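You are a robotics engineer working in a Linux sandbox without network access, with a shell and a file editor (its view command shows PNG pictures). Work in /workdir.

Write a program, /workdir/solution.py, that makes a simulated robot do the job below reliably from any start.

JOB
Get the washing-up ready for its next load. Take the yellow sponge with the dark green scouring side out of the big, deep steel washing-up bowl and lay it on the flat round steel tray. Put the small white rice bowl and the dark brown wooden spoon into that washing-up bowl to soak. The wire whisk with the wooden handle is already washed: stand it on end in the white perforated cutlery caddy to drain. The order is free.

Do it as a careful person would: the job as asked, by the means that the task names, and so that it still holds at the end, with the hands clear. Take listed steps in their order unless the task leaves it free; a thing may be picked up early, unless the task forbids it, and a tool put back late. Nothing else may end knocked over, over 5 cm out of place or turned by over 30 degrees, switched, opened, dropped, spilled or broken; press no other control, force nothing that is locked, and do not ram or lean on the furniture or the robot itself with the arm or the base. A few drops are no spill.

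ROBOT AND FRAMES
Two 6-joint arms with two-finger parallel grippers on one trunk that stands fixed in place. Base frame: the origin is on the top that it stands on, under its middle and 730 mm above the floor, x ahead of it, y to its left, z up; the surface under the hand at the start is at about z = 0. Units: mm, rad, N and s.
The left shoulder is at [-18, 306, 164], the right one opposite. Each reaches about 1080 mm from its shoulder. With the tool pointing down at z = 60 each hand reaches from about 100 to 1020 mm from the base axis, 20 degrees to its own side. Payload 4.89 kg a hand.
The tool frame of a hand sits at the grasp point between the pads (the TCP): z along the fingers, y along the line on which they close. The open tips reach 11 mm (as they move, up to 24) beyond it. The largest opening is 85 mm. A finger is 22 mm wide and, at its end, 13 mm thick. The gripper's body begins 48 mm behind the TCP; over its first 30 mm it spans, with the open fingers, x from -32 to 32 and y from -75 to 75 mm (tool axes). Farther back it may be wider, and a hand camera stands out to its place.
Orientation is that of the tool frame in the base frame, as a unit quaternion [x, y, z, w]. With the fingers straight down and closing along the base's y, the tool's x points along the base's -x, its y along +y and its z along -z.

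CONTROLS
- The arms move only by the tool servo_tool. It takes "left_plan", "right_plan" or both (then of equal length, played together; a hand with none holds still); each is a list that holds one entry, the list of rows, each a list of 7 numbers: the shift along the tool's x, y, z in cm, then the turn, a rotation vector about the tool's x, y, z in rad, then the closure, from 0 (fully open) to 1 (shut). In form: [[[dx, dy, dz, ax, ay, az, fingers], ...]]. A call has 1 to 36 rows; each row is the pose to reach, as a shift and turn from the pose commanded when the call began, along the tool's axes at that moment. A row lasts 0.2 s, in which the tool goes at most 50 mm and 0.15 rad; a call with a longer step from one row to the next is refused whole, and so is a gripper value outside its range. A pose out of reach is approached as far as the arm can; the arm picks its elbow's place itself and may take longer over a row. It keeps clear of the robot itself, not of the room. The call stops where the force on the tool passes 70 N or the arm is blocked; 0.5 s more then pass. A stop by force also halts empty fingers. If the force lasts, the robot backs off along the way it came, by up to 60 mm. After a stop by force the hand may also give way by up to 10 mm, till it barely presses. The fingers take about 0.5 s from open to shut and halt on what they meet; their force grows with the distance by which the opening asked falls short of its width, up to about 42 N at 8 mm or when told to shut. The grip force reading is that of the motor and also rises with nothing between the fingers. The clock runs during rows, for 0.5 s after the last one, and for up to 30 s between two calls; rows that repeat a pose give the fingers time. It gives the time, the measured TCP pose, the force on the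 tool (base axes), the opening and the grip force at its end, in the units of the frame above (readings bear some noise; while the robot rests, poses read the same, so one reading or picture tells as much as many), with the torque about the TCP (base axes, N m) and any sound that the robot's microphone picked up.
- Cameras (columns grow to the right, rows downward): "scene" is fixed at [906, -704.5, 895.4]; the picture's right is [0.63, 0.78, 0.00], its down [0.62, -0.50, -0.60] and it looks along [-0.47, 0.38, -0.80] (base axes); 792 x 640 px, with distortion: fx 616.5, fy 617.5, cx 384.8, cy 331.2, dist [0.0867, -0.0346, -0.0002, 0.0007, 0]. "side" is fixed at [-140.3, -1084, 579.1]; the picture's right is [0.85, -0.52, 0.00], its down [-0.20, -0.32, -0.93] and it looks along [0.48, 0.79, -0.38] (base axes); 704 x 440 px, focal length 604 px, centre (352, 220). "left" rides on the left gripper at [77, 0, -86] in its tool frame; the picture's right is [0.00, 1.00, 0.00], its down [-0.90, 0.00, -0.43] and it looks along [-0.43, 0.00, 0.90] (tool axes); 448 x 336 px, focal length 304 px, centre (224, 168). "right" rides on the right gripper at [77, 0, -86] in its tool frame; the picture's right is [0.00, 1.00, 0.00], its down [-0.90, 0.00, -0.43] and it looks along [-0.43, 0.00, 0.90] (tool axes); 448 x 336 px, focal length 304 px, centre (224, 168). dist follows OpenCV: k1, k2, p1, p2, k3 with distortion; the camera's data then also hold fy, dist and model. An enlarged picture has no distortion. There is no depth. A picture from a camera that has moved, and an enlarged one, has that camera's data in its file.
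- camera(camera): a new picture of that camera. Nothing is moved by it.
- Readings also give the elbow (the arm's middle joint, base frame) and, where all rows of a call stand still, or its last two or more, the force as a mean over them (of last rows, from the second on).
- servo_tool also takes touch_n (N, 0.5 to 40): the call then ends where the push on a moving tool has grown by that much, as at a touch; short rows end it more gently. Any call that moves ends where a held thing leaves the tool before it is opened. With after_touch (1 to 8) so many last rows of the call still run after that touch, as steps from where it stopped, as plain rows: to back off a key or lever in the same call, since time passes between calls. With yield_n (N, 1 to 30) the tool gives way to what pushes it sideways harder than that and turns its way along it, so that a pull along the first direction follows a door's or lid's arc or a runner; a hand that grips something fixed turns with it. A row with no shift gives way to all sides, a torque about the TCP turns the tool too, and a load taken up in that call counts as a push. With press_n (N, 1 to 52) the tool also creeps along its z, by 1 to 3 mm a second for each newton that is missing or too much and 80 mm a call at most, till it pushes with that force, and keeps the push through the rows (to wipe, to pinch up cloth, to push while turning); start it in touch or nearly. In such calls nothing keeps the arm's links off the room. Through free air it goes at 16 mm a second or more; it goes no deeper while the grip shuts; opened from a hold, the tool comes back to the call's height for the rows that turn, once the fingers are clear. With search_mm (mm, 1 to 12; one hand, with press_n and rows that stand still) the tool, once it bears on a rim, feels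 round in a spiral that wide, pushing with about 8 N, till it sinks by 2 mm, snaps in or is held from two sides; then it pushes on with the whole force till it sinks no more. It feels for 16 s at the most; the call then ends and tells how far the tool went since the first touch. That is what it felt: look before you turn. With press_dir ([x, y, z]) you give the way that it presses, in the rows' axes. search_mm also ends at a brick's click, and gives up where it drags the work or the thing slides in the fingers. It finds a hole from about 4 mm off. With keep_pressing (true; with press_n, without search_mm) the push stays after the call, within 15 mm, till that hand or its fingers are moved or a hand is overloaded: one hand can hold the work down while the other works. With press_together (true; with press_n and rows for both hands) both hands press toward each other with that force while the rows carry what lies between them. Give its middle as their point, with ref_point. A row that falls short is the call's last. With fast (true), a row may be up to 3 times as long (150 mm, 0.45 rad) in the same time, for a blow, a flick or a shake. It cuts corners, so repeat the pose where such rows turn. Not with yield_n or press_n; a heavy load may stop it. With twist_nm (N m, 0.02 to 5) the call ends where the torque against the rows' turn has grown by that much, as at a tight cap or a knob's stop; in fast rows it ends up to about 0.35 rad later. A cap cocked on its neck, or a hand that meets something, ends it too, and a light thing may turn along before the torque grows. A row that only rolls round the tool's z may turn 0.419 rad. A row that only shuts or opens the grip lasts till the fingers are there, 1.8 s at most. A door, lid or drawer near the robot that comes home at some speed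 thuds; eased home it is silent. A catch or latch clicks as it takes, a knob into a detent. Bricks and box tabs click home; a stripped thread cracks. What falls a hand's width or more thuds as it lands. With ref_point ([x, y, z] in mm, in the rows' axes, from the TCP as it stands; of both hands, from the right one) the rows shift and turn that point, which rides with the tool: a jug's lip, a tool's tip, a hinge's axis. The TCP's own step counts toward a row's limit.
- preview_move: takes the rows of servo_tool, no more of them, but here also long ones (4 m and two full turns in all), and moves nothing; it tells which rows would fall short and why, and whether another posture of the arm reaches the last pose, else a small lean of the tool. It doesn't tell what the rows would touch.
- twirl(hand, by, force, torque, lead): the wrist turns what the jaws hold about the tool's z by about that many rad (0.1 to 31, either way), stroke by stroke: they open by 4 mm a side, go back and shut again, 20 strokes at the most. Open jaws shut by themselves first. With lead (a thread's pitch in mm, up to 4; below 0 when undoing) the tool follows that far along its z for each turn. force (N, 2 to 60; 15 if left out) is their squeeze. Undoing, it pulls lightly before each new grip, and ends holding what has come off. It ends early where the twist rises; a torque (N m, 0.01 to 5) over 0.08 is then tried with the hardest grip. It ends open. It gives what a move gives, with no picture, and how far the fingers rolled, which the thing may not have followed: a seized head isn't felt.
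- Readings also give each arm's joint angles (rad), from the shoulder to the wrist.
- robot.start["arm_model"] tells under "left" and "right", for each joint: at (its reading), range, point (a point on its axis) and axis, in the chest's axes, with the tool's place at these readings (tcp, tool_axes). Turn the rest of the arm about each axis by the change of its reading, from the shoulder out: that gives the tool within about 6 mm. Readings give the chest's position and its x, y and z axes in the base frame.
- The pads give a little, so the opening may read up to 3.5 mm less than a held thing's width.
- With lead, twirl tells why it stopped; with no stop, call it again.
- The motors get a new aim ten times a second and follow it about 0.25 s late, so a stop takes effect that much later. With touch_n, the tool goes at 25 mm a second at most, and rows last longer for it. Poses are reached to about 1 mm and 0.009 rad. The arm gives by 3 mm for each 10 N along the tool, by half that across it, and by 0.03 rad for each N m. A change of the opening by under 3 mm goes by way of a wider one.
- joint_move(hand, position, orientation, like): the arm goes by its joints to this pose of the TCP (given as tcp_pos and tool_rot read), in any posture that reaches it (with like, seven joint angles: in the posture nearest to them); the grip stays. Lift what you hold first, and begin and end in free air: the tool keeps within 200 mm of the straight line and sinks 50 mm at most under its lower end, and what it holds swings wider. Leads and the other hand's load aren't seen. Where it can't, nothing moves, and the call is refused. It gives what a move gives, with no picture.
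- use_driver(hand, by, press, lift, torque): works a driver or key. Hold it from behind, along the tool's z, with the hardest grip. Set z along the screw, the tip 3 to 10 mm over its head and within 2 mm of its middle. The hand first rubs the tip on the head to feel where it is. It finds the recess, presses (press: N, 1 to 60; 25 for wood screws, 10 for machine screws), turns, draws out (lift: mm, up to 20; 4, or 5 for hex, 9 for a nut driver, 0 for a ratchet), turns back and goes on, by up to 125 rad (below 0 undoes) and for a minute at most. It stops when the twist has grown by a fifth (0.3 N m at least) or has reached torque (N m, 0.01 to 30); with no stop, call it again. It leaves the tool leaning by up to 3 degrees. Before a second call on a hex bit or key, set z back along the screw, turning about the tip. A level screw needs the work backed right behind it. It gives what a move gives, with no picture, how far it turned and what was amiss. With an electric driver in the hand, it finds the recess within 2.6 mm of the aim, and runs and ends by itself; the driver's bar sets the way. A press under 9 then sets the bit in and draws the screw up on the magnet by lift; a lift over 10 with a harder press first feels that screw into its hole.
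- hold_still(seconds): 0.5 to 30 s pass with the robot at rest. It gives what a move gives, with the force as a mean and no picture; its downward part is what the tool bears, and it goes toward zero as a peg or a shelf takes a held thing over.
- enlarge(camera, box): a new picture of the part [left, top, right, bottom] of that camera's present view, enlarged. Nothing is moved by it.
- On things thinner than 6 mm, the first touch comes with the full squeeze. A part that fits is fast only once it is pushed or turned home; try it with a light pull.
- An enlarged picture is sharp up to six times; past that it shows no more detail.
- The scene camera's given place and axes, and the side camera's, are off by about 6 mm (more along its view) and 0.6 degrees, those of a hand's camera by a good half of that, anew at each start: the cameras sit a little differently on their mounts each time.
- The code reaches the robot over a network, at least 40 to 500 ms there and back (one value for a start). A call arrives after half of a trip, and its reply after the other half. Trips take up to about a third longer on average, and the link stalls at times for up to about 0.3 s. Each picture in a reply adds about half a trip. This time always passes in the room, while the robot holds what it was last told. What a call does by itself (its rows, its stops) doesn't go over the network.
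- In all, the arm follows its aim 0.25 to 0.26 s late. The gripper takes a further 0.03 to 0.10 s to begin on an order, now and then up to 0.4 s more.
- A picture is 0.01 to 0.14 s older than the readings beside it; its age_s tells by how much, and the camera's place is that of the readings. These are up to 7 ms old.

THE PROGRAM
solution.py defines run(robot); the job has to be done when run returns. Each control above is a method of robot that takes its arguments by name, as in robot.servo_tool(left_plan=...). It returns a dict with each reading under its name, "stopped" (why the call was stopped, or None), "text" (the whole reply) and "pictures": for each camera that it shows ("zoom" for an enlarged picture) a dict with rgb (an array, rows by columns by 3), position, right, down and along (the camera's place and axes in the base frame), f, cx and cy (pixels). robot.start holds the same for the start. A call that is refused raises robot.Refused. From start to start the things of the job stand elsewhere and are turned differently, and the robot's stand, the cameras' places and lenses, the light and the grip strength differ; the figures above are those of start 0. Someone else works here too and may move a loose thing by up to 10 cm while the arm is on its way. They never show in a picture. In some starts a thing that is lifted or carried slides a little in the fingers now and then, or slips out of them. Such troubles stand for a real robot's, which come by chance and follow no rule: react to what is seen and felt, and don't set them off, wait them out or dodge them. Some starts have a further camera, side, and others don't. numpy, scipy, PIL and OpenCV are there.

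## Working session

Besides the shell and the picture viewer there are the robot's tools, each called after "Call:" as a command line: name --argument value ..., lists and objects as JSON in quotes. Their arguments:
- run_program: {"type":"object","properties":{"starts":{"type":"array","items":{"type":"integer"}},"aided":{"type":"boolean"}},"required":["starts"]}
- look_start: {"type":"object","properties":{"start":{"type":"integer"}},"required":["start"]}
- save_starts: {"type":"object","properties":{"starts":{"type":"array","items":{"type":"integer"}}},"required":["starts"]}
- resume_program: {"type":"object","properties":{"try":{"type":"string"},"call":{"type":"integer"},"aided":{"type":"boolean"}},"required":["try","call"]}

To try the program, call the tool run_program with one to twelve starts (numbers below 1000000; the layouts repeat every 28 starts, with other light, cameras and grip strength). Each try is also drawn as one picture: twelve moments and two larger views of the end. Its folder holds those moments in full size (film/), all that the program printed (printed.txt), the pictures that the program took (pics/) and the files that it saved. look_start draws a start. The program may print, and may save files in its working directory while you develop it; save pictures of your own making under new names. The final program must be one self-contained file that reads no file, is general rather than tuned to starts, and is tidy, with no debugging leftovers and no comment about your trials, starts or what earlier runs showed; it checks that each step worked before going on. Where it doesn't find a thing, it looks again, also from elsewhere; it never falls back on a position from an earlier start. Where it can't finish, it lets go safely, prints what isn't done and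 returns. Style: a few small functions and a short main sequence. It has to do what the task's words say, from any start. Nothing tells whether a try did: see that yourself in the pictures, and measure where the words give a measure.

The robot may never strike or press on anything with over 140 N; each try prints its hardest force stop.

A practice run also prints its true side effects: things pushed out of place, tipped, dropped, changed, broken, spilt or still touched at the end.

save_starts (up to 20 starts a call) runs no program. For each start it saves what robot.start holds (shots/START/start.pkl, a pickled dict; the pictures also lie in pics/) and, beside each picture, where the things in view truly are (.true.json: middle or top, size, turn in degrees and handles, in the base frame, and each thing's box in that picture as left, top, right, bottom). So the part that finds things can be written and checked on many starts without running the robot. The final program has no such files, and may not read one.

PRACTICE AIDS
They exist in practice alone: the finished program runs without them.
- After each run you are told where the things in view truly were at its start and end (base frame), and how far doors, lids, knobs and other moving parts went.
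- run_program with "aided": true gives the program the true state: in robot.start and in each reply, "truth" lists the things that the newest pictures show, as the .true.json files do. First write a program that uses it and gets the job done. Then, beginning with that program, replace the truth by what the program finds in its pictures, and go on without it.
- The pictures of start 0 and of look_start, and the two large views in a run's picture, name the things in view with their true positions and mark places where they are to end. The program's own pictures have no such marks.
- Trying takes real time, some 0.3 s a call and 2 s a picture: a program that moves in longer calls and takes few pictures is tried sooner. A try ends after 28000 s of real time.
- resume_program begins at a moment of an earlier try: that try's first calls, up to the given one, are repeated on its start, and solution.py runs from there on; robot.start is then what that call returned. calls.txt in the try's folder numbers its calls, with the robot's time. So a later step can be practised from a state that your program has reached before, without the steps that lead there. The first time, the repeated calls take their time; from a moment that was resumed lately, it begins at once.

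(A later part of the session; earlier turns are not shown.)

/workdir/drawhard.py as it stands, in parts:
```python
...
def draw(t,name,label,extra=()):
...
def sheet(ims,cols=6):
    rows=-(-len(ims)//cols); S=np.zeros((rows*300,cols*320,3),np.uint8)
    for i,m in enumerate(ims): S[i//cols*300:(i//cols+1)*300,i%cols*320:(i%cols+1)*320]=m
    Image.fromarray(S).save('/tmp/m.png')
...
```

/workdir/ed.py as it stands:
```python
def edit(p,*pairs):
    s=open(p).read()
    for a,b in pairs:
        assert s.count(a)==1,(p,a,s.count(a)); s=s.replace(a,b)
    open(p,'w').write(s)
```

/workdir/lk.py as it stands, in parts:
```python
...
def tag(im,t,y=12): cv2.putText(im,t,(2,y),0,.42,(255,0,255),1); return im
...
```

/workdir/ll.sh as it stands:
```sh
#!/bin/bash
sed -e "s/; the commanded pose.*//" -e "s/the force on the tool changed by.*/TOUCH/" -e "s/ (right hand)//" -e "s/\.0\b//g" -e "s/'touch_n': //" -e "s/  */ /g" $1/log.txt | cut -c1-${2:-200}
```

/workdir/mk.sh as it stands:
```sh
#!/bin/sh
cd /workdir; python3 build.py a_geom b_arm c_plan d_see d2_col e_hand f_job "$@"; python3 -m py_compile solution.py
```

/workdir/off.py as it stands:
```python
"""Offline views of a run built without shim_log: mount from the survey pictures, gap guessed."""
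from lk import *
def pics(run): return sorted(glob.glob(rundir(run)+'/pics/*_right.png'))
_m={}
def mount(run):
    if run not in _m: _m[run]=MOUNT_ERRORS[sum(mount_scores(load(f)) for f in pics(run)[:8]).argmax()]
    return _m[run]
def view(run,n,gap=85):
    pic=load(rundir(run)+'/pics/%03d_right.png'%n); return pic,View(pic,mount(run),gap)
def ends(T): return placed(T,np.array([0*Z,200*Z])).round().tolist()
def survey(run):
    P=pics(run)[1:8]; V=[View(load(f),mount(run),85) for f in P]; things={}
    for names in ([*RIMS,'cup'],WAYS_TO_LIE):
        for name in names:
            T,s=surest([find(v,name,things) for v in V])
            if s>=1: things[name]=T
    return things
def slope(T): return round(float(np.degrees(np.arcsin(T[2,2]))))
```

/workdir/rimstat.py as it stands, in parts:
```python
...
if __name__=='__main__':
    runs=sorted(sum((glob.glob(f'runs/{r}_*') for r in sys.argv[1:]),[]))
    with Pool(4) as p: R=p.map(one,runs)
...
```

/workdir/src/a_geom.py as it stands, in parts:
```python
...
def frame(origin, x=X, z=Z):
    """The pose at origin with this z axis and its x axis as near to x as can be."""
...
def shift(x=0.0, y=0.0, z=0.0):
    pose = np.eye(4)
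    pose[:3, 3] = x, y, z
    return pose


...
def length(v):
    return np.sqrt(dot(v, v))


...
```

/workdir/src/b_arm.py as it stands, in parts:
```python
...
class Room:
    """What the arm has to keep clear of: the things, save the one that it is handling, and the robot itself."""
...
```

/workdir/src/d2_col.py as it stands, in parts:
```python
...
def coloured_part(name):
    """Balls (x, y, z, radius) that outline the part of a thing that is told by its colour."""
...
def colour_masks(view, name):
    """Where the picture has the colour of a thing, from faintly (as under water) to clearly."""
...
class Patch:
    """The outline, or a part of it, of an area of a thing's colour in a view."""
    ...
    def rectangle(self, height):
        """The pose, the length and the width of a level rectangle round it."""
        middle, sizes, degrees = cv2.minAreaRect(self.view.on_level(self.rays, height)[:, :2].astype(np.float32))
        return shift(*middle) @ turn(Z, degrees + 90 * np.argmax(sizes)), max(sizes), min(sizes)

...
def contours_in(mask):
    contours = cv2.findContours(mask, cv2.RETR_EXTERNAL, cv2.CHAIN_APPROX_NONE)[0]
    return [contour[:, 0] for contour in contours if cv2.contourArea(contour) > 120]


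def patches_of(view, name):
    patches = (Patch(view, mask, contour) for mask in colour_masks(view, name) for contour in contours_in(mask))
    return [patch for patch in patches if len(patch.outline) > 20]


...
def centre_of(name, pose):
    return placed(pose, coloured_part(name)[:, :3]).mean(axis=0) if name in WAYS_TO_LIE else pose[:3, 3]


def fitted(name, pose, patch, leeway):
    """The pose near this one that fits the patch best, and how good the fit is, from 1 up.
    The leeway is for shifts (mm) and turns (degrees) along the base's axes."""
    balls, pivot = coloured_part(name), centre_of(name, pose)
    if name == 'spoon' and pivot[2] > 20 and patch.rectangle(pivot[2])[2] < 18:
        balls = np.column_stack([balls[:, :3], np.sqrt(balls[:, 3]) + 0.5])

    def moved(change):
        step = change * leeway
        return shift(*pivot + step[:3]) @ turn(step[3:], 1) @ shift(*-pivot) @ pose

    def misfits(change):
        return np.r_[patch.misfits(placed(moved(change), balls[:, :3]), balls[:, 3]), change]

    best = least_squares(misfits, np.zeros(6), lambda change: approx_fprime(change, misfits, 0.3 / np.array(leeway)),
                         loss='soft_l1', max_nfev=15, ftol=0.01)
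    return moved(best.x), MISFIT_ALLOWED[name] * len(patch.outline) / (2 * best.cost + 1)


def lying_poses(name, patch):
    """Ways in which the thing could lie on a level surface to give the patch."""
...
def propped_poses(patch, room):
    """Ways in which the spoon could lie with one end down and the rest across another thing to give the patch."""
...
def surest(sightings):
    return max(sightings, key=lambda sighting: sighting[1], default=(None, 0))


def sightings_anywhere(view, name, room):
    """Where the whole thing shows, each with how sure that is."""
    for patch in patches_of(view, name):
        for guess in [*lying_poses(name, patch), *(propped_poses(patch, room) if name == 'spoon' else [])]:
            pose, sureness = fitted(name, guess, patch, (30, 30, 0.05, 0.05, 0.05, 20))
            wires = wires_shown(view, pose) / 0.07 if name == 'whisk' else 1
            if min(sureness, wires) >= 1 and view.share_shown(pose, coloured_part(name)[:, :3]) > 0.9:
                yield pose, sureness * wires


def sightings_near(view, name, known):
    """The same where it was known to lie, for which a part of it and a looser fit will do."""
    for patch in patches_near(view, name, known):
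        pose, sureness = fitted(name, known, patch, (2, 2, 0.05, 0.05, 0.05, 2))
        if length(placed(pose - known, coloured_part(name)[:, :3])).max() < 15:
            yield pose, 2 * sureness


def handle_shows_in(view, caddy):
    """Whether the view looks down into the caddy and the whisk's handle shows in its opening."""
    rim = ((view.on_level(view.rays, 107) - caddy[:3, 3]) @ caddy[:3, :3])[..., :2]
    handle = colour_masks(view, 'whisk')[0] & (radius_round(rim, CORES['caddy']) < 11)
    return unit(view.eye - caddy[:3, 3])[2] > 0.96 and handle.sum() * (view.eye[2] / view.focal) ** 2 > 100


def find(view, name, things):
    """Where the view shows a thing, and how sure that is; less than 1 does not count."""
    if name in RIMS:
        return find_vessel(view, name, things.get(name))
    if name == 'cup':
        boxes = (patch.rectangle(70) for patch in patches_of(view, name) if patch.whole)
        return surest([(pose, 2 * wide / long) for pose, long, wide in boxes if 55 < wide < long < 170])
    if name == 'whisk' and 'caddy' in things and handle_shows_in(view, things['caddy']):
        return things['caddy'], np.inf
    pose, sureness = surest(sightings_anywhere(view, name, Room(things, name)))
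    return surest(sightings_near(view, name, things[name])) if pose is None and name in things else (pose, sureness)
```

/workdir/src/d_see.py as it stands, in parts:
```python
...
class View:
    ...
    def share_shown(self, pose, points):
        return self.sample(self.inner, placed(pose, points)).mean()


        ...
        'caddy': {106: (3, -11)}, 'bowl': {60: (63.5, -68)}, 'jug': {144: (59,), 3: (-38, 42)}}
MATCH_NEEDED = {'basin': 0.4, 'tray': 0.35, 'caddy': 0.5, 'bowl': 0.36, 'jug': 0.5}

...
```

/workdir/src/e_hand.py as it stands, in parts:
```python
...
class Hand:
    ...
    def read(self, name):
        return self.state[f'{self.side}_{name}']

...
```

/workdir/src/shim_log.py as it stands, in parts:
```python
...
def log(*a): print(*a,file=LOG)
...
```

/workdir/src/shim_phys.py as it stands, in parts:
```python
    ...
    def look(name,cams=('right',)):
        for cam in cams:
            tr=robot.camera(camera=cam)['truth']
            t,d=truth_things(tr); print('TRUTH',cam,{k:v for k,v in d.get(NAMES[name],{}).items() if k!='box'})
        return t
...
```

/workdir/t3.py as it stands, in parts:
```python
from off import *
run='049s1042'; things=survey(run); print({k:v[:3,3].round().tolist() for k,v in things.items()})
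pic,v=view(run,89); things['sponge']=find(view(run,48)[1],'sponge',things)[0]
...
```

View /tmp/m.png

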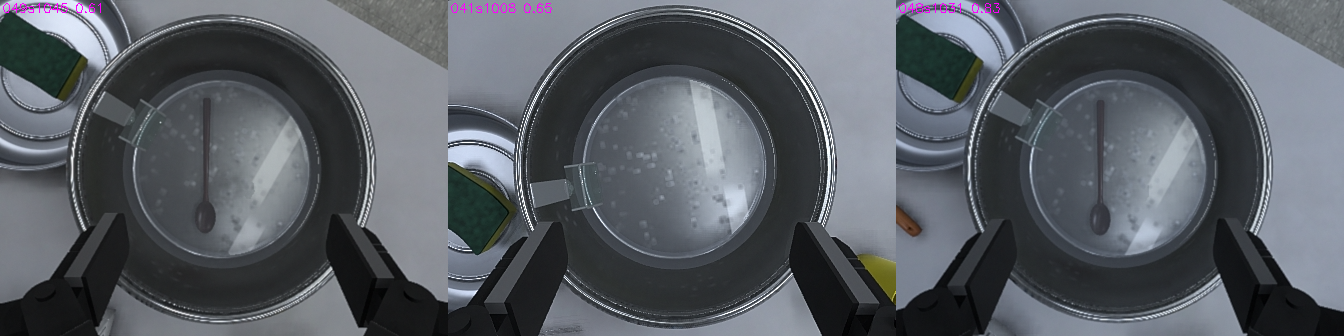

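```bash
cd /workdir && export OMP_NUM_THREADS=1 OPENBLAS_NUM_THREADS=1 && python3 - <<'EOF'
from ed import edit
edit('src/d_see.py',("MATCH_NEEDED = {'basin': 0.4,","MATCH_NEEDED = {'basin': 0.27,"))
import glob,re,numpy as np
for name in ('caddy','tray','basin'):
    tot=0
    for d in sorted(sum((glob.glob(f'runs/{r}_*') for r in ('028','038','040','043','047','050')),[])):
        try: L=open(d+'/log.txt').read()
        except FileNotFoundError: continue
        S=[(float(m[0]),int(m[1]),int(m[2])) for m in re.findall(r'see %s ([\d.]+) \[(-?\d+), (-?\d+)'%name,L)]
        S=np.array([s for s in S if s[0]>=1.0]); tot+=len(S)
        if not len(S): continue
        med=np.median(S[:,1:],axis=0); bad=S[np.hypot(*(S[:,1:]-med).T)>60]
        if len(bad): print(name,d,med,bad.tolist()[:4])
    print(name,tot)
EOF
for s in 1032 1036 1047; do echo "---- $s"; ./ll.sh runs/050_start$s 150 | awk '/DROP 1/{p=1} p' | grep "DROP\|see spoon\|PLAN\|RETRY in advance\|^== \(confirm\|drag\|take\)" | cut -c1-120; done
```

```text
caddy 599
tray 679
basin 442
---- 1032
** DROP 1 [ 430. -212. 0.]
!! RETRY in advance test drop
 see spoon 4.4 [491, -202, 26] yaw -65 slope -13
 PLAN plan_carry spoon 469 ([22, 0, 115], 28, 'skew', 0, 12, 'tilt', 13, [645, -546, 127]) 1.8s
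== take spoon
== confirm spoon
 see spoon 1.7 [491, -204, 3] yaw -65 slope -0
!! RETRY in advance the spoon has moved
 see spoon 2.4 [490, -197, 3] yaw -66 slope -0
 see spoon 5.9 [491, -202, 24] yaw -65 slope -12
 PLAN plan_carry spoon 478 ([22, 0, 135], 28, 'skew', 0, 12, 'tilt', 12, [635, -561, 131]) 1.9s
== take spoon
== confirm spoon
 see spoon 11.4 [491, -202, 24] yaw -65 slope -12
== confirm spoon
 see spoon 1.1 [492, -201, 24] yaw -64 slope -12
** DROP 2 [ 440. -316. 0.]
!! RETRY in advance test drop
 see spoon 4.8 [465, -306, 38] yaw -147 slope -21
 PLAN plan_drag spoon 86 ([22, 0, -0], 22, 'skew', 0, 32, 'tilt', 15, [505, -215, 92]) 25.8s
 PLAN plan_carry spoon 518 ([22, 0, 135], 28, 'skew', 0, 59, 'tilt', 21, [619, -571, 131]) 1.3s
== take spoon
== confirm spoon
 see spoon 1.3 [468, -304, 3] yaw -147 slope -0
!! RETRY in advance the spoon has moved
 see spoon 5.6 [466, -306, 38] yaw -148 slope -21
 PLAN plan_drag spoon 88 ([22, 0, -0], 22, 'skew', 0, 32, 'tilt', 15, [507, -215, 92]) 27.3s
== drag spoon
== confirm spoon
 see spoon 1.8 [465, -306, 38] yaw -147 slope -21
 see spoon 5.9 [437, -258, 38] yaw -148 slope -21
 PLAN plan_carry spoon 462 ([22, 0, 115], 28, 'skew', 0, 3, 'tilt', 21, [645, -546, 127]) 1.7s
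== take spoon
== confirm spoon
 see spoon 7.9 [435, -258, 38] yaw -148 slope -21
== confirm spoon
 see spoon 10.9 [433, -258, 38] yaw -148 slope -21
** DROP 3 [ 577. -490. 80.]
!! RETRY in advance test drop
 see spoon 9.4 [578, -488, 60] yaw 34 slope 0
 see spoon 9.9 [578, -489, 60] yaw 34 slope 0
 PLAN plan_carry spoon 458 ([22, 0, 95], 28, 'skew', 0, 2, 'tilt', 0, [633, -557, 123]) 1.8s
== take spoon
== confirm spoon
 see spoon 3.4 [581, -486, 60] yaw 34 slope -0
== confirm spoon
 see spoon 1 [581, -486, 60] yaw 34 slope -0
 see spoon 0.4 [635, -552, 6] yaw 44 slope -0
 see spoon 3.8 [630, -559, 3] yaw 46 slope -0
---- 1036
** DROP 1 [ 438. -190. 0.]
!! RETRY in advance test drop
 see spoon 6.2 [418, -161, 34] yaw 157 slope -18
 PLAN plan_carry spoon 451 ([22, 0, 108], 28, 'skew', 0, 40, 'tilt', 6, [642, -546, 126]) 1.8s
== take spoon
== confirm spoon
 see spoon 1.6 [422, -163, 30] yaw 156 slope -0
!! RETRY in advance the spoon has moved
 see spoon 4.8 [417, -161, 34] yaw 157 slope -18
 PLAN plan_carry spoon 480 ([21, 0, 105], 28, 'skew', 0, 41, 'tilt', 18, [625, -558, 125]) 2.0s
== take spoon
== confirm spoon
 see spoon 3.7 [421, -164, 3] yaw 156 slope -0
!! RETRY in advance the spoon has moved
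 see spoon 5.7 [417, -161, 34] yaw 157 slope -18
 PLAN plan_drag spoon 93 ([22, 0, 10], 22, 'skew', 0, 12, 'tilt', 18, [481, -137, 82]) 27.6s
 PLAN plan_carry spoon 514 ([21, 0, 85], 28, 'skew', 0, 61, 'tilt', 18, [621, -560, 147]) 1.5s
== take spoon
== confirm spoon
 see spoon 2 [416, -160, 34] yaw 157 slope -18
== confirm spoon
 see spoon 9.3 [417, -161, 34] yaw 158 slope -18
** DROP 2 [ 404. -179. 0.]
!! RETRY in advance test drop
 see spoon 3.9 [471, -174, 35] yaw 168 slope 19
 PLAN plan_drag spoon 107 ([22, 0, 82], 21, 'skew', 0, 2, 'tilt', 19, [539, -145, 51]) 33.5s
 PLAN plan_carry spoon 514 ([22, 0, 75], 28, 'skew', 0, 12, 'tilt', 19, [619, -568, 119]) 1.7s
== take spoon
== confirm spoon
 see spoon 2.6 [478, -175, 35] yaw 167 slope 19
== confirm spoon
 see spoon 0.9 [474, -172, 35] yaw 167 slope 19
** DROP 3 [ 604. -530. 80.]
!! RETRY in advance test drop
 see spoon 3.5 [617, -528, 60] yaw 30 slope -0
 see spoon 2.2 [616, -529, 60] yaw 30 slope -0
 PLAN plan_drag spoon inf None 41.2s
 PLAN plan_carry spoon 577 ([21, 0, 125], 28, 'skew', 0, 78, 'tilt', 36, [644, -548, 129]) 1.7s
== take spoon
== confirm spoon
 see spoon 5.5 [618, -527, 60] yaw 31 slope -0
== confirm spoon
 see spoon 4.8 [616, -525, 60] yaw 32 slope -0
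 see spoon 2.8 [623, -568, 3] yaw 28 slope -0
---- 1047
** DROP 1 [ 392. -141. 0.]
!! RETRY in advance test drop
 see spoon 8.5 [433, -143, 30] yaw 136 slope 15
 PLAN plan_carry spoon 453 ([22, 0, 95], 28, 'skew', 0, 12, 'tilt', 15, [569, -512, 123]) 1.5s
== take spoon
== confirm spoon
 see spoon 3.1 [422, -133, 30] yaw 135 slope 0
!! RETRY in advance the spoon has moved
 see spoon 10.1 [436, -145, 30] yaw 136 slope 15
 PLAN plan_carry spoon 417 ([22, 0, 75], 28, 'skew', 0, 14, 'tilt', 15, [554, -526, 119]) 1.8s
== take spoon
== confirm spoon
 see spoon 1.6 [437, -148, 45] yaw 135 slope -0
!! RETRY in advance the spoon has moved
 see spoon 9.6 [437, -146, 30] yaw 136 slope 15
 PLAN plan_carry spoon 423 ([22, 0, 99], 28, 'skew', 0, 20, 'tilt', 3, [574, -515, 124]) 1.7s
== take spoon
== confirm spoon
 see spoon 2 [439, -149, 45] yaw 136 slope 0
!! RETRY in advance the spoon has moved
 see spoon 8.9 [437, -146, 30] yaw 136 slope 15
 PLAN plan_carry spoon 435 ([22, 0, 102], 28, 'skew', 0, 30, 'tilt', 9, [577, -513, 125]) 1.8s
== take spoon
== confirm spoon
 see spoon 3.8 [430, -141, 30] yaw 136 slope 0
!! RETRY in advance the spoon has moved
 see spoon 9 [436, -145, 29] yaw 136 slope 15
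 PLAN plan_carry spoon 435 ([22, 0, 71], 28, 'skew', 0, 19, 'tilt', 27, [551, -528, 119]) 1.7s
== take spoon
== confirm spoon
 see spoon 20.5 [434, -145, 29] yaw 135 slope 15
== confirm spoon
 see spoon 2.1 [434, -145, 29] yaw 135 slope 15
** DROP 2 [ 374. -176. 0.]
!! RETRY in advance test drop
 see spoon 11 [371, -151, 3] yaw -86 slope -0
 PLAN plan_drag spoon 63 ([23, 0, 5], 22, 'skew', 0, 24, 'tilt', 18, [245, 6, 26]) 25.1s
== drag spoon
== confirm spoon
 see spoon 38.1 [370, -152, 3] yaw -86 slope -0
 see spoon 10.9 [309, -60, 3] yaw -47 slope -0
 PLAN plan_carry spoon 417 ([22, 0, 95], 28, 'skew', 0, 4, 'tilt', 0, [585, -507, 123]) 2.3s
== take spoon
== confirm spoon
 see spoon 3.6 [305, -57, 3] yaw -47 slope -0
== confirm spoon
 see spoon 7.6 [306, -56, 3] yaw -47 slope -0
** DROP 3 [ 539. -437. 80.]
!! RETRY in advance test drop
 see spoon 9 [540, -436, 60] yaw -146 slope -0
 see spoon 9.3 [540, -436, 60] yaw -146 slope -0
 PLAN plan_carry spoon 431 ([22, 0, 115], 28, 'skew', 0, 0, 'tilt', 0, [585, -505, 127]) 2.1s
== take spoon
== confirm spoon
 see spoon 4.3 [539, -437, 60] yaw -147 slope -0
== confirm spoon
 see spoon 2.4 [539, -437, 60] yaw -147 slope 0
 see spoon 0.2 [595, -497, 6] yaw -136 slope -0
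 see spoon 0.2 [596, -496, 6] yaw -136 slope -0
 see spoon 0.8 [602, -492, 6] yaw -135 slope -0
 see spoon 0.4 [604, -490, 6] yaw -136 slope 0
 see spoon 5.9 [596, -497, 6] yaw -135 slope 0
```

```bash
cd /workdir && export OMP_NUM_THREADS=1 OPENBLAS_NUM_THREADS=1 && python3 - <<'EOF'
from ed import edit
edit('src/d2_col.py',
('''def sightings_anywhere(view, name, room):
    """Where the whole thing shows, each with how sure that is."""
    for patch in patches_of(view, name):
        for guess in [*lying_poses(name, patch), *(propped_poses(patch, room) if name == 'spoon' else [])]:
''','''def sightings_anywhere(view, name, things):
    """Where the whole thing shows, each with how sure that is."""
    for patch in patches_of(view, name):
        guesses = [*lying_poses(name, patch)]
        if guesses and name == 'spoon':
            guesses += [*propped_poses(patch, Room(things, name)), things.get(name, guesses[0])]
        for guess in guesses:
'''),
('''surest(sightings_anywhere(view, name, Room(things, name)))''','''surest(sightings_anywhere(view, name, things))'''))
EOF
for s in 1043 1044 1047; do ./ll.sh runs/050_start$s 100 | awk '/DROP 3/{p=1} p&&/^== put/{q=1} q&&/PIC/{print; if(++n>=2) exit}'; done; for s in 1001 1003 1006 1009; do ./ll.sh runs/047_start$s 100 | awk '/^== locate spoon/{l=1;n=0;next} /^==/{l=0} l&&/PIC/{n++; if(n==1)a=$0; if(n==8){print a; exit}}'; done
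```

```text
 PIC 47 [ 641. -366. 326.] mount [-1 0 1]
 PIC 48 [ 598. -408. 322.] mount [-1 0 1]
 PIC 59 [ 642. -362. 326.] mount [0 3 5]
 PIC 60 [ 599. -406. 320.] mount [0 3 5]
 PIC 47 [ 596. -496. 327.] mount [-1 0 4]
 PIC 48 [ 550. -454. 320.] mount [-1 0 4]
 PIC 52 [ 425. -194. 295.] mount [ 2 3 -2]
 PIC 57 [ 394. -348. 319.] mount [4 2 1]
 PIC 45 [ 622. -249. 296.] mount [ 1 -1 -3]
 PIC 76 [ 525. -300. 317.] mount [ 1 -1 -1]
```

```bash
cd /workdir && export OMP_NUM_THREADS=1 OPENBLAS_NUM_THREADS=1 && cat > t7.py <<'EOF'
from off import *
A=[];B=[];C=[]
for run,n in (('050s1043',47),('050s1044',59),('050s1047',47),('047s1003',58)):
    pic,v,things=look(run,n); A.append(pic['rgb'])
    M=colour_masks(v,'spoon'); mm=np.dstack([sum(M)*50]*3).astype(np.uint8); mm[~v.open]=(0,0,80); draw(mm,v,'spoon',things['spoon'],(0,255,0)); B.append(mm)
    dark=v.light<cv2.GaussianBlur(v.light,(0,0),10)
    mm=np.dstack([sum(M)*dark*50]*3).astype(np.uint8); C.append(mm)
sheet([cv2.resize(i,None,fx=.85,fy=.85,interpolation=cv2.INTER_AREA) for i in A+B+C],4)
EOF
python3 t7.py
```

```text
(no output)
```

View /tmp/m.png

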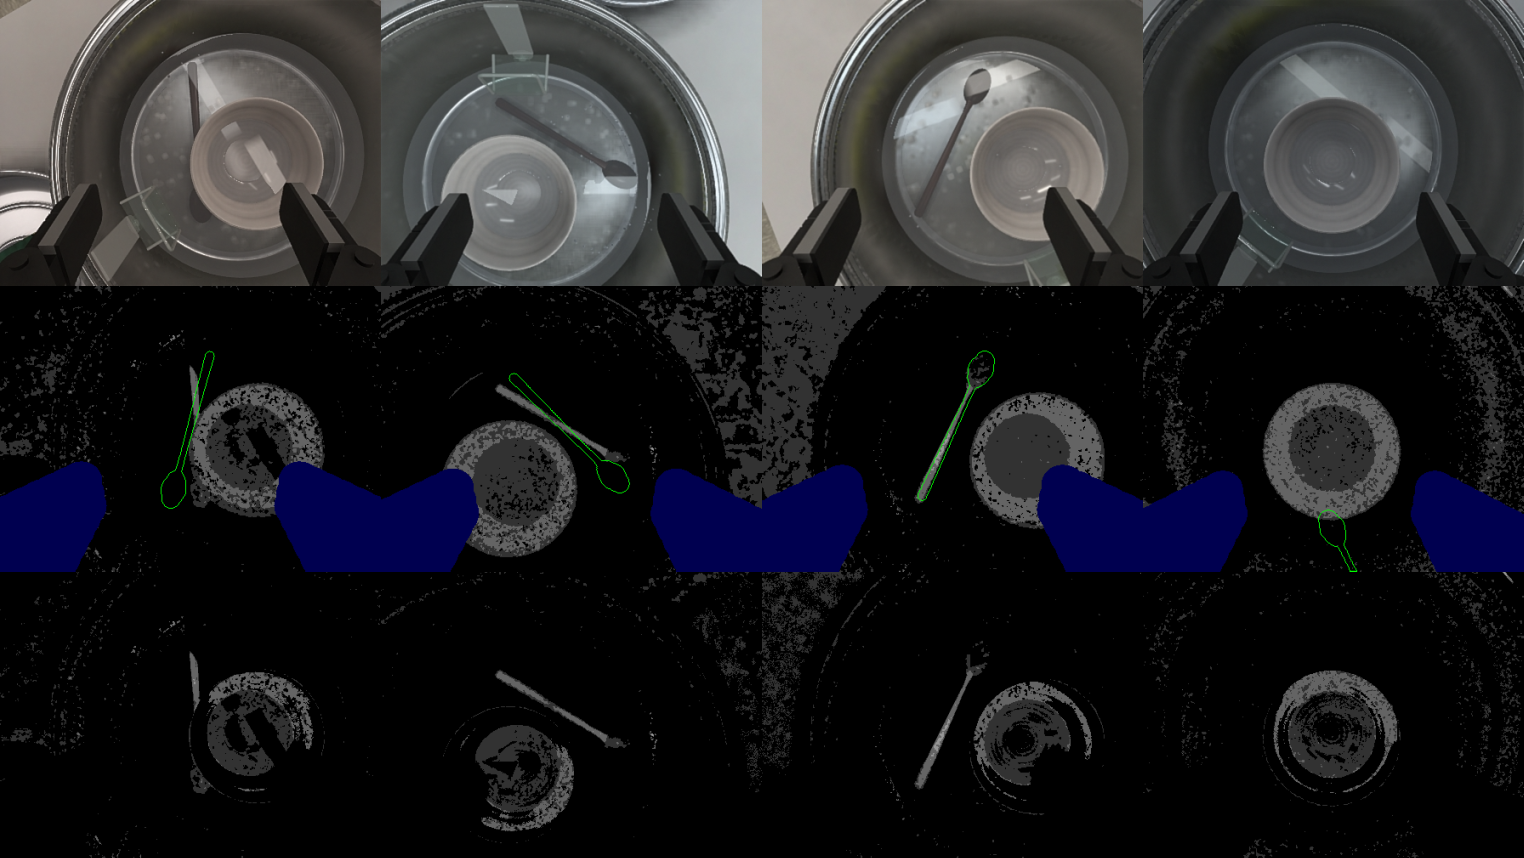

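```bash
cd /workdir && export OMP_NUM_THREADS=1 OPENBLAS_NUM_THREADS=1 && python3 - <<'EOF'
from ed import edit
edit('src/d2_col.py',
('''def handle_shows_in(view, caddy):''','''def sightings_under_water(view, known, basin):
    """The same for a spoon that was let go over the basin; a straight strip of its handle on the floor will do."""
    if length((centre_of('spoon', known) - basin[:3, 3])[:2]) > 110:
        return
    dark = view.light < cv2.GaussianBlur(view.light, (0, 0), 10)
    for mask in colour_masks(view, 'spoon'):
        for contour in contours_in(mask & dark):
            strip, long, wide = Patch(view, mask, contour).rectangle(8)
            along, aside, _ = (basin - strip)[:3, 3] @ strip[:3, :3]
            if long > max(50, 4 * wide) and abs(aside) < 90 and abs(along) < 100:
                yield strip @ frame((along - 100, 0, 8), Z, X), 1


def handle_shows_in(view, caddy):'''),
('''    pose, sureness = surest(sightings_anywhere(view, name, things))
    return surest(sightings_near(view, name, things[name])) if pose is None and name in things else (pose, sureness)''',
'''    searches = [sightings_anywhere(view, name, things)]
    if name in things:
        searches.append(sightings_near(view, name, things[name]))
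    if name == 'spoon' and {'spoon', 'basin'} <= things.keys():
        searches.append(sightings_under_water(view, things['spoon'], things['basin']))
    return next((sighting for sighting in map(surest, searches) if sighting[1] >= 1), (None, 0))'''))
EOF
cat > t8.py <<'EOF'
from off import *
for run,ns in (('050s1043',(47,48,49)),('050s1044',(59,60,61)),('050s1047',(47,48,49))):
    for n in ns:
        pic,v,things=look(run,n); T,s=find(v,'spoon',things); print(run,n,round(s,1),None if T is None else (centre_of('spoon',T).round(),round(np.degrees(np.arctan2(T[1,2],T[0,2])))))
things=survey('049s1042'); things['basin']=shift(608,-530,0); things['spoon']=frame((642,-653,6),Z,Y)
for n in (261,264,266):
    T,s=find(view('049s1042',n)[1],'spoon',things); print(n,s,None if T is None else centre_of('spoon',T).round())
# false strips: basin views without the spoon in it
fp=tot=0
for run in sorted(glob.glob('runs/050_*')):
    L=open(run+'/log.txt').read(); cut=L.find('DROP 3'); last=L[:cut].count('PIC')
    for n in range(8,last):
        pic,v,things=look(run,n)
        if length((v.eye-things['basin'][:3,3])[:2])<90 and v.eye[2]>300:
            tot+=1; S=list(sightings_under_water(v,things['basin']@frame((-100,0,6),Z,X),things['basin'])); fp+=bool(S)
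print('false strips',fp,'of',tot)
# close views of the propped spoon
for run in ('050s1047','050s1036','050s1032','050s1043','050s1044'):
    L=open(run.replace('s','_start').join(['runs/','/log.txt'])).read().split('\n')
    for i,l in enumerate(L):
        if 'RETRY in confirm the spoon' in l:
            n=int([x for x in L[:i] if 'PIC' in x][-1].split()[1]); pic,v,things=look(run,n); T,s=find(v,'spoon',things)
            print(run,n,'known',centre_of('spoon',things['spoon']).round(),slope(things['spoon']),'now',round(s,1),None if T is None else (centre_of('spoon',T).round(),slope(T)))
EOF
python3 t8.py
```

```text
050s1043 47 1 (array([ 620., -365.,    8.]), 155)
050s1043 48 1 (array([ 622., -364.,    8.]), 153)
050s1043 49 1 (array([ 620., -367.,    8.]), 154)
050s1044 59 1 (array([ 631., -356.,    8.]), 150)
050s1044 60 1 (array([ 634., -357.,    8.]), 147)
050s1044 61 1 (array([ 636., -354.,    8.]), 147)
050s1047 47 1 (array([ 591., -505.,    8.]), 43)
050s1047 48 1 (array([ 592., -503.,    8.]), 45)
050s1047 49 1 (array([ 591., -503.,    8.]), 44)
261 1 [ 668. -577.    8.]
264 1 [ 667. -578.    8.]
266 1 [ 666. -578.    8.]
false strips 0 of 86
050s1047 22 known [ 433. -143.   30.] 15 now 3.1 (array([ 422., -133.,   30.]), 0)
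050s1047 25 known [ 436. -145.   29.] 15 now 1.6 (array([ 437., -148.,   29.]), 15)
050s1047 28 known [ 437. -146.   30.] 15 now 2.6 (array([ 440., -150.,   30.]), 15)
050s1047 31 known [ 437. -146.   30.] 15 now 5.0 (array([ 437., -147.,   30.]), 15)
050s1036 22 known [ 418. -161.   34.] -18 now 6.5 (array([ 418., -161.,   34.]), -18)
050s1036 25 known [ 417. -161.   34.] -18 now 3.7 (array([ 421., -164.,    3.]), 0)
050s1032 22 known [ 491. -202.   26.] -13 now 4.8 (array([ 491., -202.,   26.]), -13)
050s1032 29 known [ 465. -306.   38.] -21 now 1.3 (array([ 468., -304.,    3.]), 0)
050s1043 25 known [ 426. -207.   32.] 17 now 2.0 (array([ 432., -201.,   45.]), 0)
050s1043 32 known [ 395. -107.   32.] 17 now 3.1 (array([ 417., -113.,   45.]), 0)
050s1043 35 known [ 395. -105.   32.] 17 now 1.6 (array([ 419., -114.,   45.]), 0)
050s1043 38 known [ 395. -105.   32.] 17 now 3.9 (array([ 397., -107.,   32.]), 17)
050s1044 25 known [518. -92.  28.] 14 now 2.1 (array([522., -89.,  45.]), 0)
050s1044 28 known [517. -91.  28.] 14 now 1.5 (array([521., -89.,  45.]), 0)
050s1044 31 known [516. -91.  28.] 14 now 1.3 (array([538., -77.,  30.]), 0)
050s1044 34 known [517. -91.  29.] 15 now 1.7 (array([533., -81.,  30.]), 0)
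```

```bash
cd /workdir && export OMP_NUM_THREADS=1 OPENBLAS_NUM_THREADS=1 && cat > t9.py <<'EOF'
from off import *
ims=[]
for run in ('050s1047','050s1036','050s1032','050s1043','050s1044'):
    L=open(run.replace('s','_start').join(['runs/','/log.txt'])).read().split('\n')
    for i,l in enumerate(L):
        if 'RETRY in confirm the spoon' in l:
            n=int([x for x in L[:i] if 'PIC' in x][-1].split()[1]); pic,v,things=look(run,n); K=things['spoon']
            T,s=surest(sightings_near(v,'spoon',K)); A,a=surest(sightings_anywhere(v,'spoon',things))
            print(run,n,'shown %.2f'%v.share_shown(K,coloured_part('spoon')[:,:3]),'near',round(s,1),None if T is None else (centre_of('spoon',T)-centre_of('spoon',K)).round(),'any',round(a,1),slope(A))
            if slope(A)==0 and len(ims)<8: im=pic['rgb'].copy(); draw(im,v,'spoon',K,(0,255,0)); ims.append(tag(im,'%s %d'%(run,n)))
sheet([cv2.resize(i,None,fx=.8,fy=.8,interpolation=cv2.INTER_AREA) for i in ims],4)
EOF
python3 t9.py
```

```text
050s1047 22 shown 0.89 near 2.8 [ 5. -5. -0.] any 3.1 0
050s1047 25 shown 1.00 near 3.2 [ 2. -4. -0.] any 1.6 15
050s1047 28 shown 0.97 near 4.3 [ 2. -3. -0.] any 2.6 15
050s1047 31 shown 0.97 near 9.6 [-0. -1. -0.] any 5.0 15
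050s1036 22 shown 0.90 near 13.0 [-0. -0.  0.] any 6.5 -18
050s1036 25 shown 0.81 near 10.9 [ 1. -1. -0.] any 3.7 0
050s1032 22 shown 0.92 near 9.5 [-0.  0. -0.] any 4.8 -13
050s1032 29 shown 0.85 near 9.6 [ 2.  1. -0.] any 1.3 0
050s1043 25 shown 0.87 near 5.4 [-1. -2. -0.] any 2.0 0
050s1043 32 shown 0.87 near 9.0 [ 1. -0. -0.] any 3.1 0
050s1043 35 shown 0.81 near 7.9 [ 0. -2.  0.] any 1.6 0
050s1043 38 shown 0.95 near 7.2 [ 1. -2.  0.] any 3.9 17
050s1044 25 shown 0.89 near 5.6 [ 1.  0. -0.] any 2.1 0
050s1044 28 shown 0.82 near 3.7 [ 1. -1. -0.] any 1.5 0
050s1044 31 shown 0.79 near 5.5 [ 1. -1.  0.] any 1.3 0
050s1044 34 shown 0.85 near 6.0 [-1. -2. -0.] any 1.7 0
```

View /tmp/m.png

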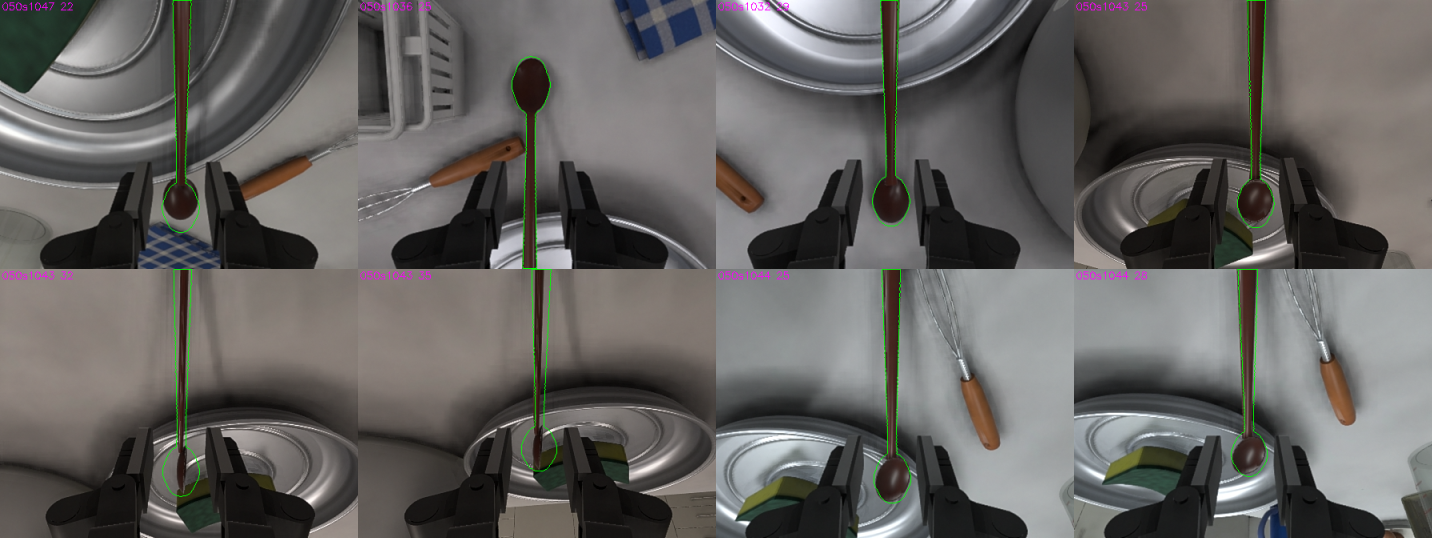

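```bash
cd /workdir && export OMP_NUM_THREADS=1 OPENBLAS_NUM_THREADS=1 && python3 - <<'EOF'
from ed import edit
edit('src/d2_col.py',
('''            guesses += [*propped_poses(patch, Room(things, name)), things.get(name, guesses[0])]
''','''            guesses += propped_poses(patch, Room(things, name))
'''),
('''    searches = [sightings_anywhere(view, name, things)]
    if name in things:
        searches.append(sightings_near(view, name, things[name]))
    if name == 'spoon' and {'spoon', 'basin'} <= things.keys():
        searches.append(sightings_under_water(view, things['spoon'], things['basin']))
    return next((sighting for sighting in map(surest, searches) if sighting[1] >= 1), (None, 0))''',
'''    best, known = surest(sightings_anywhere(view, name, things)), things.get(name)
    if known is not None and (best[1] < 1 or (name == 'spoon' and centre_of(name, known)[2] > 12)):
        best = surest([best, *sightings_near(view, name, known)])
    if known is not None and best[1] < 1 and name == 'spoon' and 'basin' in things:
        best = surest(sightings_under_water(view, known, things['basin']))
    return best'''))
EOF
python3 t8.py | tail -16 | cut -c1-110; ./ll.sh runs/050_start1044 150 | awk '/DROP 2/{p=1} /DROP 3/{p=0} p' | grep "DROP\|see spoon\|PLAN\|RETRY in advance\|^== \(confirm\|drag\|take\)\|TOUCH" | cut -c1-130
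```

```text
050s1047 22 known [ 433. -143.   30.] 15 now 3.1 (array([ 422., -133.,   30.]), 0)
050s1047 25 known [ 436. -145.   29.] 15 now 3.2 (array([ 438., -149.,   29.]), 15)
050s1047 28 known [ 437. -146.   30.] 15 now 4.3 (array([ 439., -149.,   30.]), 15)
050s1047 31 known [ 437. -146.   30.] 15 now 9.6 (array([ 436., -147.,   30.]), 15)
050s1036 22 known [ 418. -161.   34.] -18 now 13.0 (array([ 418., -161.,   34.]), -18)
050s1036 25 known [ 417. -161.   34.] -18 now 10.9 (array([ 418., -161.,   34.]), -18)
050s1032 22 known [ 491. -202.   26.] -13 now 9.5 (array([ 491., -202.,   26.]), -13)
050s1032 29 known [ 465. -306.   38.] -21 now 9.6 (array([ 467., -305.,   38.]), -21)
050s1043 25 known [ 426. -207.   32.] 17 now 5.4 (array([ 425., -209.,   31.]), 17)
050s1043 32 known [ 395. -107.   32.] 17 now 9.0 (array([ 396., -107.,   32.]), 17)
050s1043 35 known [ 395. -105.   32.] 17 now 7.9 (array([ 395., -107.,   32.]), 17)
050s1043 38 known [ 395. -105.   32.] 17 now 7.2 (array([ 397., -107.,   32.]), 17)
050s1044 25 known [518. -92.  28.] 14 now 5.6 (array([518., -92.,  28.]), 14)
050s1044 28 known [517. -91.  28.] 14 now 3.7 (array([518., -92.,  28.]), 14)
050s1044 31 known [516. -91.  28.] 14 now 5.5 (array([517., -93.,  28.]), 14)
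050s1044 34 known [517. -91.  29.] 15 now 6.0 (array([515., -94.,  29.]), 15)
** DROP 2 [ 565. -177. 0.]
!! RETRY in advance test drop
 see spoon 9.4 [578, -169, 3] yaw -55 slope -0
 PLAN plan_drag spoon 228 ([22, 0, 10], 22, 'skew', 0, 97, 'tilt', 0, [448, -180, 25]) 30.6s
== drag spoon
== confirm spoon
 see spoon 36.4 [579, -171, 3] yaw -55 slope 0
 477.3 20 {3} [529.2, -100.6, 31.9] F [-0.7, -0.3, 0.7] gap 21.6 0.5 stopped in row 4: TOUCH
!! RETRY in advance the fingers missed the spoon
 see spoon 9.1 [578, -169, 3] yaw -55 slope -0
 PLAN plan_drag spoon 240 ([22, 0, 10], 22, 'skew', 0, 108, 'tilt', 0, [448, -180, 25]) 35.8s
== drag spoon
== confirm spoon
 see spoon 31.6 [579, -171, 3] yaw -55 slope 0
 538.1 20 {3} [529, -100.4, 31.8] F [0.2, 0, 0.9] gap 22.1 0 stopped in row 5: TOUCH
!! RETRY in advance the fingers missed the spoon
 see spoon 8.4 [578, -169, 3] yaw -55 slope -0
 PLAN plan_drag spoon 270 ([22, 0, 10], 22, 'skew', 0, 138, 'tilt', 0, [448, -181, 25]) 38.3s
== drag spoon
== confirm spoon
 see spoon 28.1 [579, -172, 3] yaw -55 slope 0
 598.8 20 {3} [528.7, -101, 30.6] F [-1, -0.4, 1.1] gap 22.5 0.1 stopped in row 6: TOUCH
!! RETRY in advance the fingers missed the spoon
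 see spoon 7.7 [578, -169, 3] yaw -55 slope -0
 PLAN plan_drag spoon 303 ([22, 0, 10], 31, 'skew', 20, 139, 'tilt', 0, [448, -180, 25]) 36.2s
== drag spoon
== confirm spoon
 see spoon 29.4 [579, -171, 3] yaw -55 slope 0
 661.1 20 {3} [529.1, -101, 23.3] F [-0.4, 0.1, -0.1] gap 31.2 0 stopped in row 11: TOUCH
 see spoon 8.9 [534, -201, 3] yaw -14 slope -0
 PLAN plan_carry spoon 441 ([22, 0, 55], 28, 'skew', 0, 52, 'tilt', 0, [585, -326, 115]) 2.0s
== take spoon
== confirm spoon
 see spoon 2.3 [535, -202, 3] yaw -15 slope -0
 708.4 20 {3} [495.3, -192.6, 23.7] F [-0.5, -0.5, -0.3] gap 27.9 0 stopped in row 10: TOUCH
== confirm spoon
 see spoon 13.4 [537, -202, 3] yaw -15 slope -0
```

```bash
cd /workdir && export OMP_NUM_THREADS=1 OPENBLAS_NUM_THREADS=1 && cat > t10.py <<'EOF'
from off import *
ims=[]
for n in (25,27,29,31,33,37,39,42):
    pic,v,things=look('050s1031',n); S=sorted(sightings_anywhere(v,'spoon',things),key=lambda s:-s[1])
    print(n,[(ends(T),slope(T),round(float(s),1)) for T,s in S[:1]],[ (slope(T),round(float(s),1)) for T,s in S[1:6]])
    im=pic['rgb'].copy()
    if S: draw(im,v,'spoon',S[0][0],(0,255,0))
    ims.append(tag(im,str(n)))
sheet([cv2.resize(i,None,fx=.85,fy=.85,interpolation=cv2.INTER_AREA) for i in ims],4)
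EOF
python3 t10.py
```

```text
25 [] []
27 [([[625.0, -341.0, 44.0], [441.0, -408.0, 3.0]], -12, 1.7)] [(-12, 1.3), (0, 1.3), (0, 1.1)]
29 [([[631.0, -350.0, 28.0], [441.0, -408.0, 3.0]], -7, 1.8)] [(-12, 1.7), (0, 1.5), (0, 1.0)]
31 [([[622.0, -335.0, 64.0], [445.0, -405.0, 3.0]], -18, 2.2)] [(0, 2.2), (-17, 1.3), (0, 1.0)]
33 [] []
37 [([[628.0, -343.0, 56.0], [446.0, -408.0, 4.0]], -15, 2.4)] [(0, 2.3), (0, 2.3), (-15, 2.0), (-13, 1.7), (0, 1.4)]
39 [([[631.0, -351.0, 3.0], [439.0, -409.0, 3.0]], 0, 4.4)] [(0, 3.2)]
42 [] []
```

View /tmp/m.png

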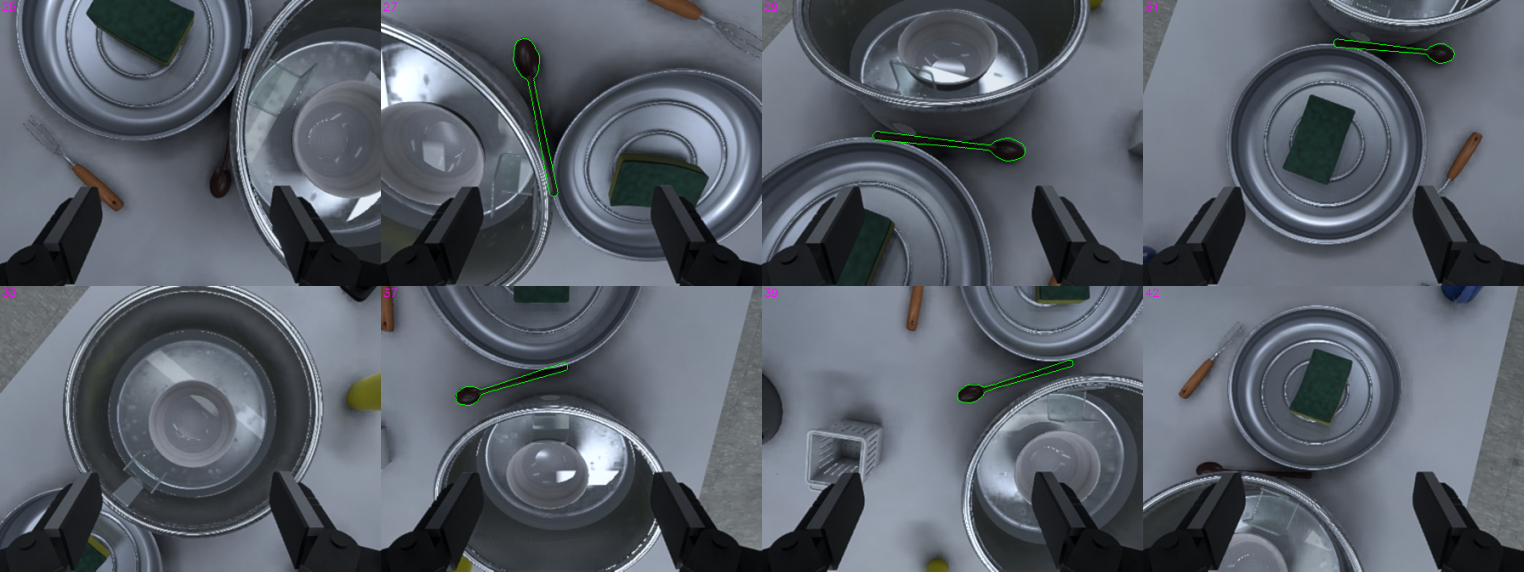

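```bash
cd /workdir && export OMP_NUM_THREADS=1 OPENBLAS_NUM_THREADS=1 && python3 - <<'EOF'
from ed import edit
edit('src/d2_col.py',
('''def fitted(name, pose, patch, leeway):''','''def off_the_table(name, pose):
    return name == 'spoon' and centre_of(name, pose)[2] > 12


def fitted(name, pose, patch, leeway):'''),
("if name == 'spoon' and pivot[2] > 20 and patch","if off_the_table(name, pose) and patch"),
("(name == 'spoon' and centre_of(name, known)[2] > 12)):","off_the_table(name, known)):"),
('''    """Where the whole thing shows, each with how sure that is."""''','''    """Where the whole thing shows, each with how sure that is; in doubt, it lies on the table."""'''),
("                yield pose, sureness * wires\n","                yield pose, sureness * wires * (0.7 if off_the_table(name, pose) else 1)\n"))
EOF
python3 t10.py; python3 t8.py | tail -16 | awk '{print $NF}' | tr '\n' ' '; grep camera runs/050_start1031/calls.txt | sed -n 23,25p; ./mk.sh shim_log; sed -n '/^def sightings_anywhere/,$p' src/d2_col.py
```

```text
25 [] []
27 [([[625.0, -341.0, 44.0], [441.0, -408.0, 3.0]], -12, 1.2)] [(-12, 0.9), (0, 0.9), (0, 0.8)]
29 [([[637.0, -361.0, 3.0], [443.0, -407.0, 3.0]], 0, 1.5)] [(-7, 1.3), (-12, 1.2), (0, 1.0)]
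31 [([[634.0, -356.0, 3.0], [441.0, -406.0, 3.0]], 0, 2.2)] [(-18, 1.6), (0, 1.0), (-17, 0.9)]
33 [] []
37 [([[634.0, -352.0, 3.0], [442.0, -409.0, 3.0]], 0, 2.3)] [(0, 2.3), (-15, 1.7), (0, 1.4), (-15, 1.4), (-13, 1.2)]
39 [([[631.0, -351.0, 3.0], [439.0, -409.0, 3.0]], 0, 4.4)] [(0, 3.2)]
42 [] []
15) 15) 15) 15) -18) -18) -13) -21) 17) 17) 17) 17) 14) 14) 14) 15) 88 275.0 s camera
97 296.2 s camera
99 300.5 s camera
def sightings_anywhere(view, name, things):
    """Where the whole thing shows, each with how sure that is; in doubt, it lies on the table."""
    for patch in patches_of(view, name):
        guesses = [*lying_poses(name, patch)]
        if guesses and name == 'spoon':
            guesses += propped_poses(patch, Room(things, name))
        for guess in guesses:
            pose, sureness = fitted(name, guess, patch, (30, 30, 0.05, 0.05, 0.05, 20))
            wires = wires_shown(view, pose) / 0.07 if name == 'whisk' else 1
            if min(sureness, wires) >= 1 and view.share_shown(pose, coloured_part(name)[:, :3]) > 0.9:
                yield pose, sureness * wires * (0.7 if off_the_table(name, pose) else 1)


def sightings_near(view, name, known):
    """The same where it was known to lie, for which a part of it and a looser fit will do."""
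    for patch in patches_near(view, name, known):
        pose, sureness = fitted(name, known, patch, (2, 2, 0.05, 0.05, 0.05, 2))
        if length(placed(pose - known, coloured_part(name)[:, :3])).max() < 15:
            yield pose, 2 * sureness


def sightings_under_water(view, known, basin):
    """The same for a spoon that was let go over the basin; a straight strip of its handle on the floor will do."""
    if length((centre_of('spoon', known) - basin[:3, 3])[:2]) > 110:
        return
    dark = view.light < cv2.GaussianBlur(view.light, (0, 0), 10)
    for mask in colour_masks(view, 'spoon'):
        for contour in contours_in(mask & dark):
            strip, long, wide = Patch(view, mask, contour).rectangle(8)
            along, aside, _ = (basin - strip)[:3, 3] @ strip[:3, :3]
            if long > max(50, 4 * wide) and abs(aside) < 90 and abs(along) < 100:
                yield strip @ frame((along - 100, 0, 8), Z, X), 1


def handle_shows_in(view, caddy):
    """Whether the view looks down into the caddy and the whisk's handle shows in its opening."""
    rim = ((view.on_level(view.rays, 107) - caddy[:3, 3]) @ caddy[:3, :3])[..., :2]
    handle = colour_masks(view, 'whisk')[0] & (radius_round(rim, CORES['caddy']) < 11)
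    return unit(view.eye - caddy[:3, 3])[2] > 0.96 and handle.sum() * (view.eye[2] / view.focal) ** 2 > 100


def find(view, name, things):
    """Where the view shows a thing, and how sure that is; less than 1 does not count."""
    if name in RIMS:
        return find_vessel(view, name, things.get(name))
    if name == 'cup':
        boxes = (patch.rectangle(70) for patch in patches_of(view, name) if patch.whole)
        return surest([(pose, 2 * wide / long) for pose, long, wide in boxes if 55 < wide < long < 170])
    if name == 'whisk' and 'caddy' in things and handle_shows_in(view, things['caddy']):
        return things['caddy'], np.inf
    best, known = surest(sightings_anywhere(view, name, things)), things.get(name)
    if known is not None and (best[1] < 1 or off_the_table(name, known)):
        best = surest([best, *sightings_near(view, name, known)])
    if known is not None and best[1] < 1 and name == 'spoon' and 'basin' in things:
        best = surest(sightings_under_water(view, known, things['basin']))
    return best
```

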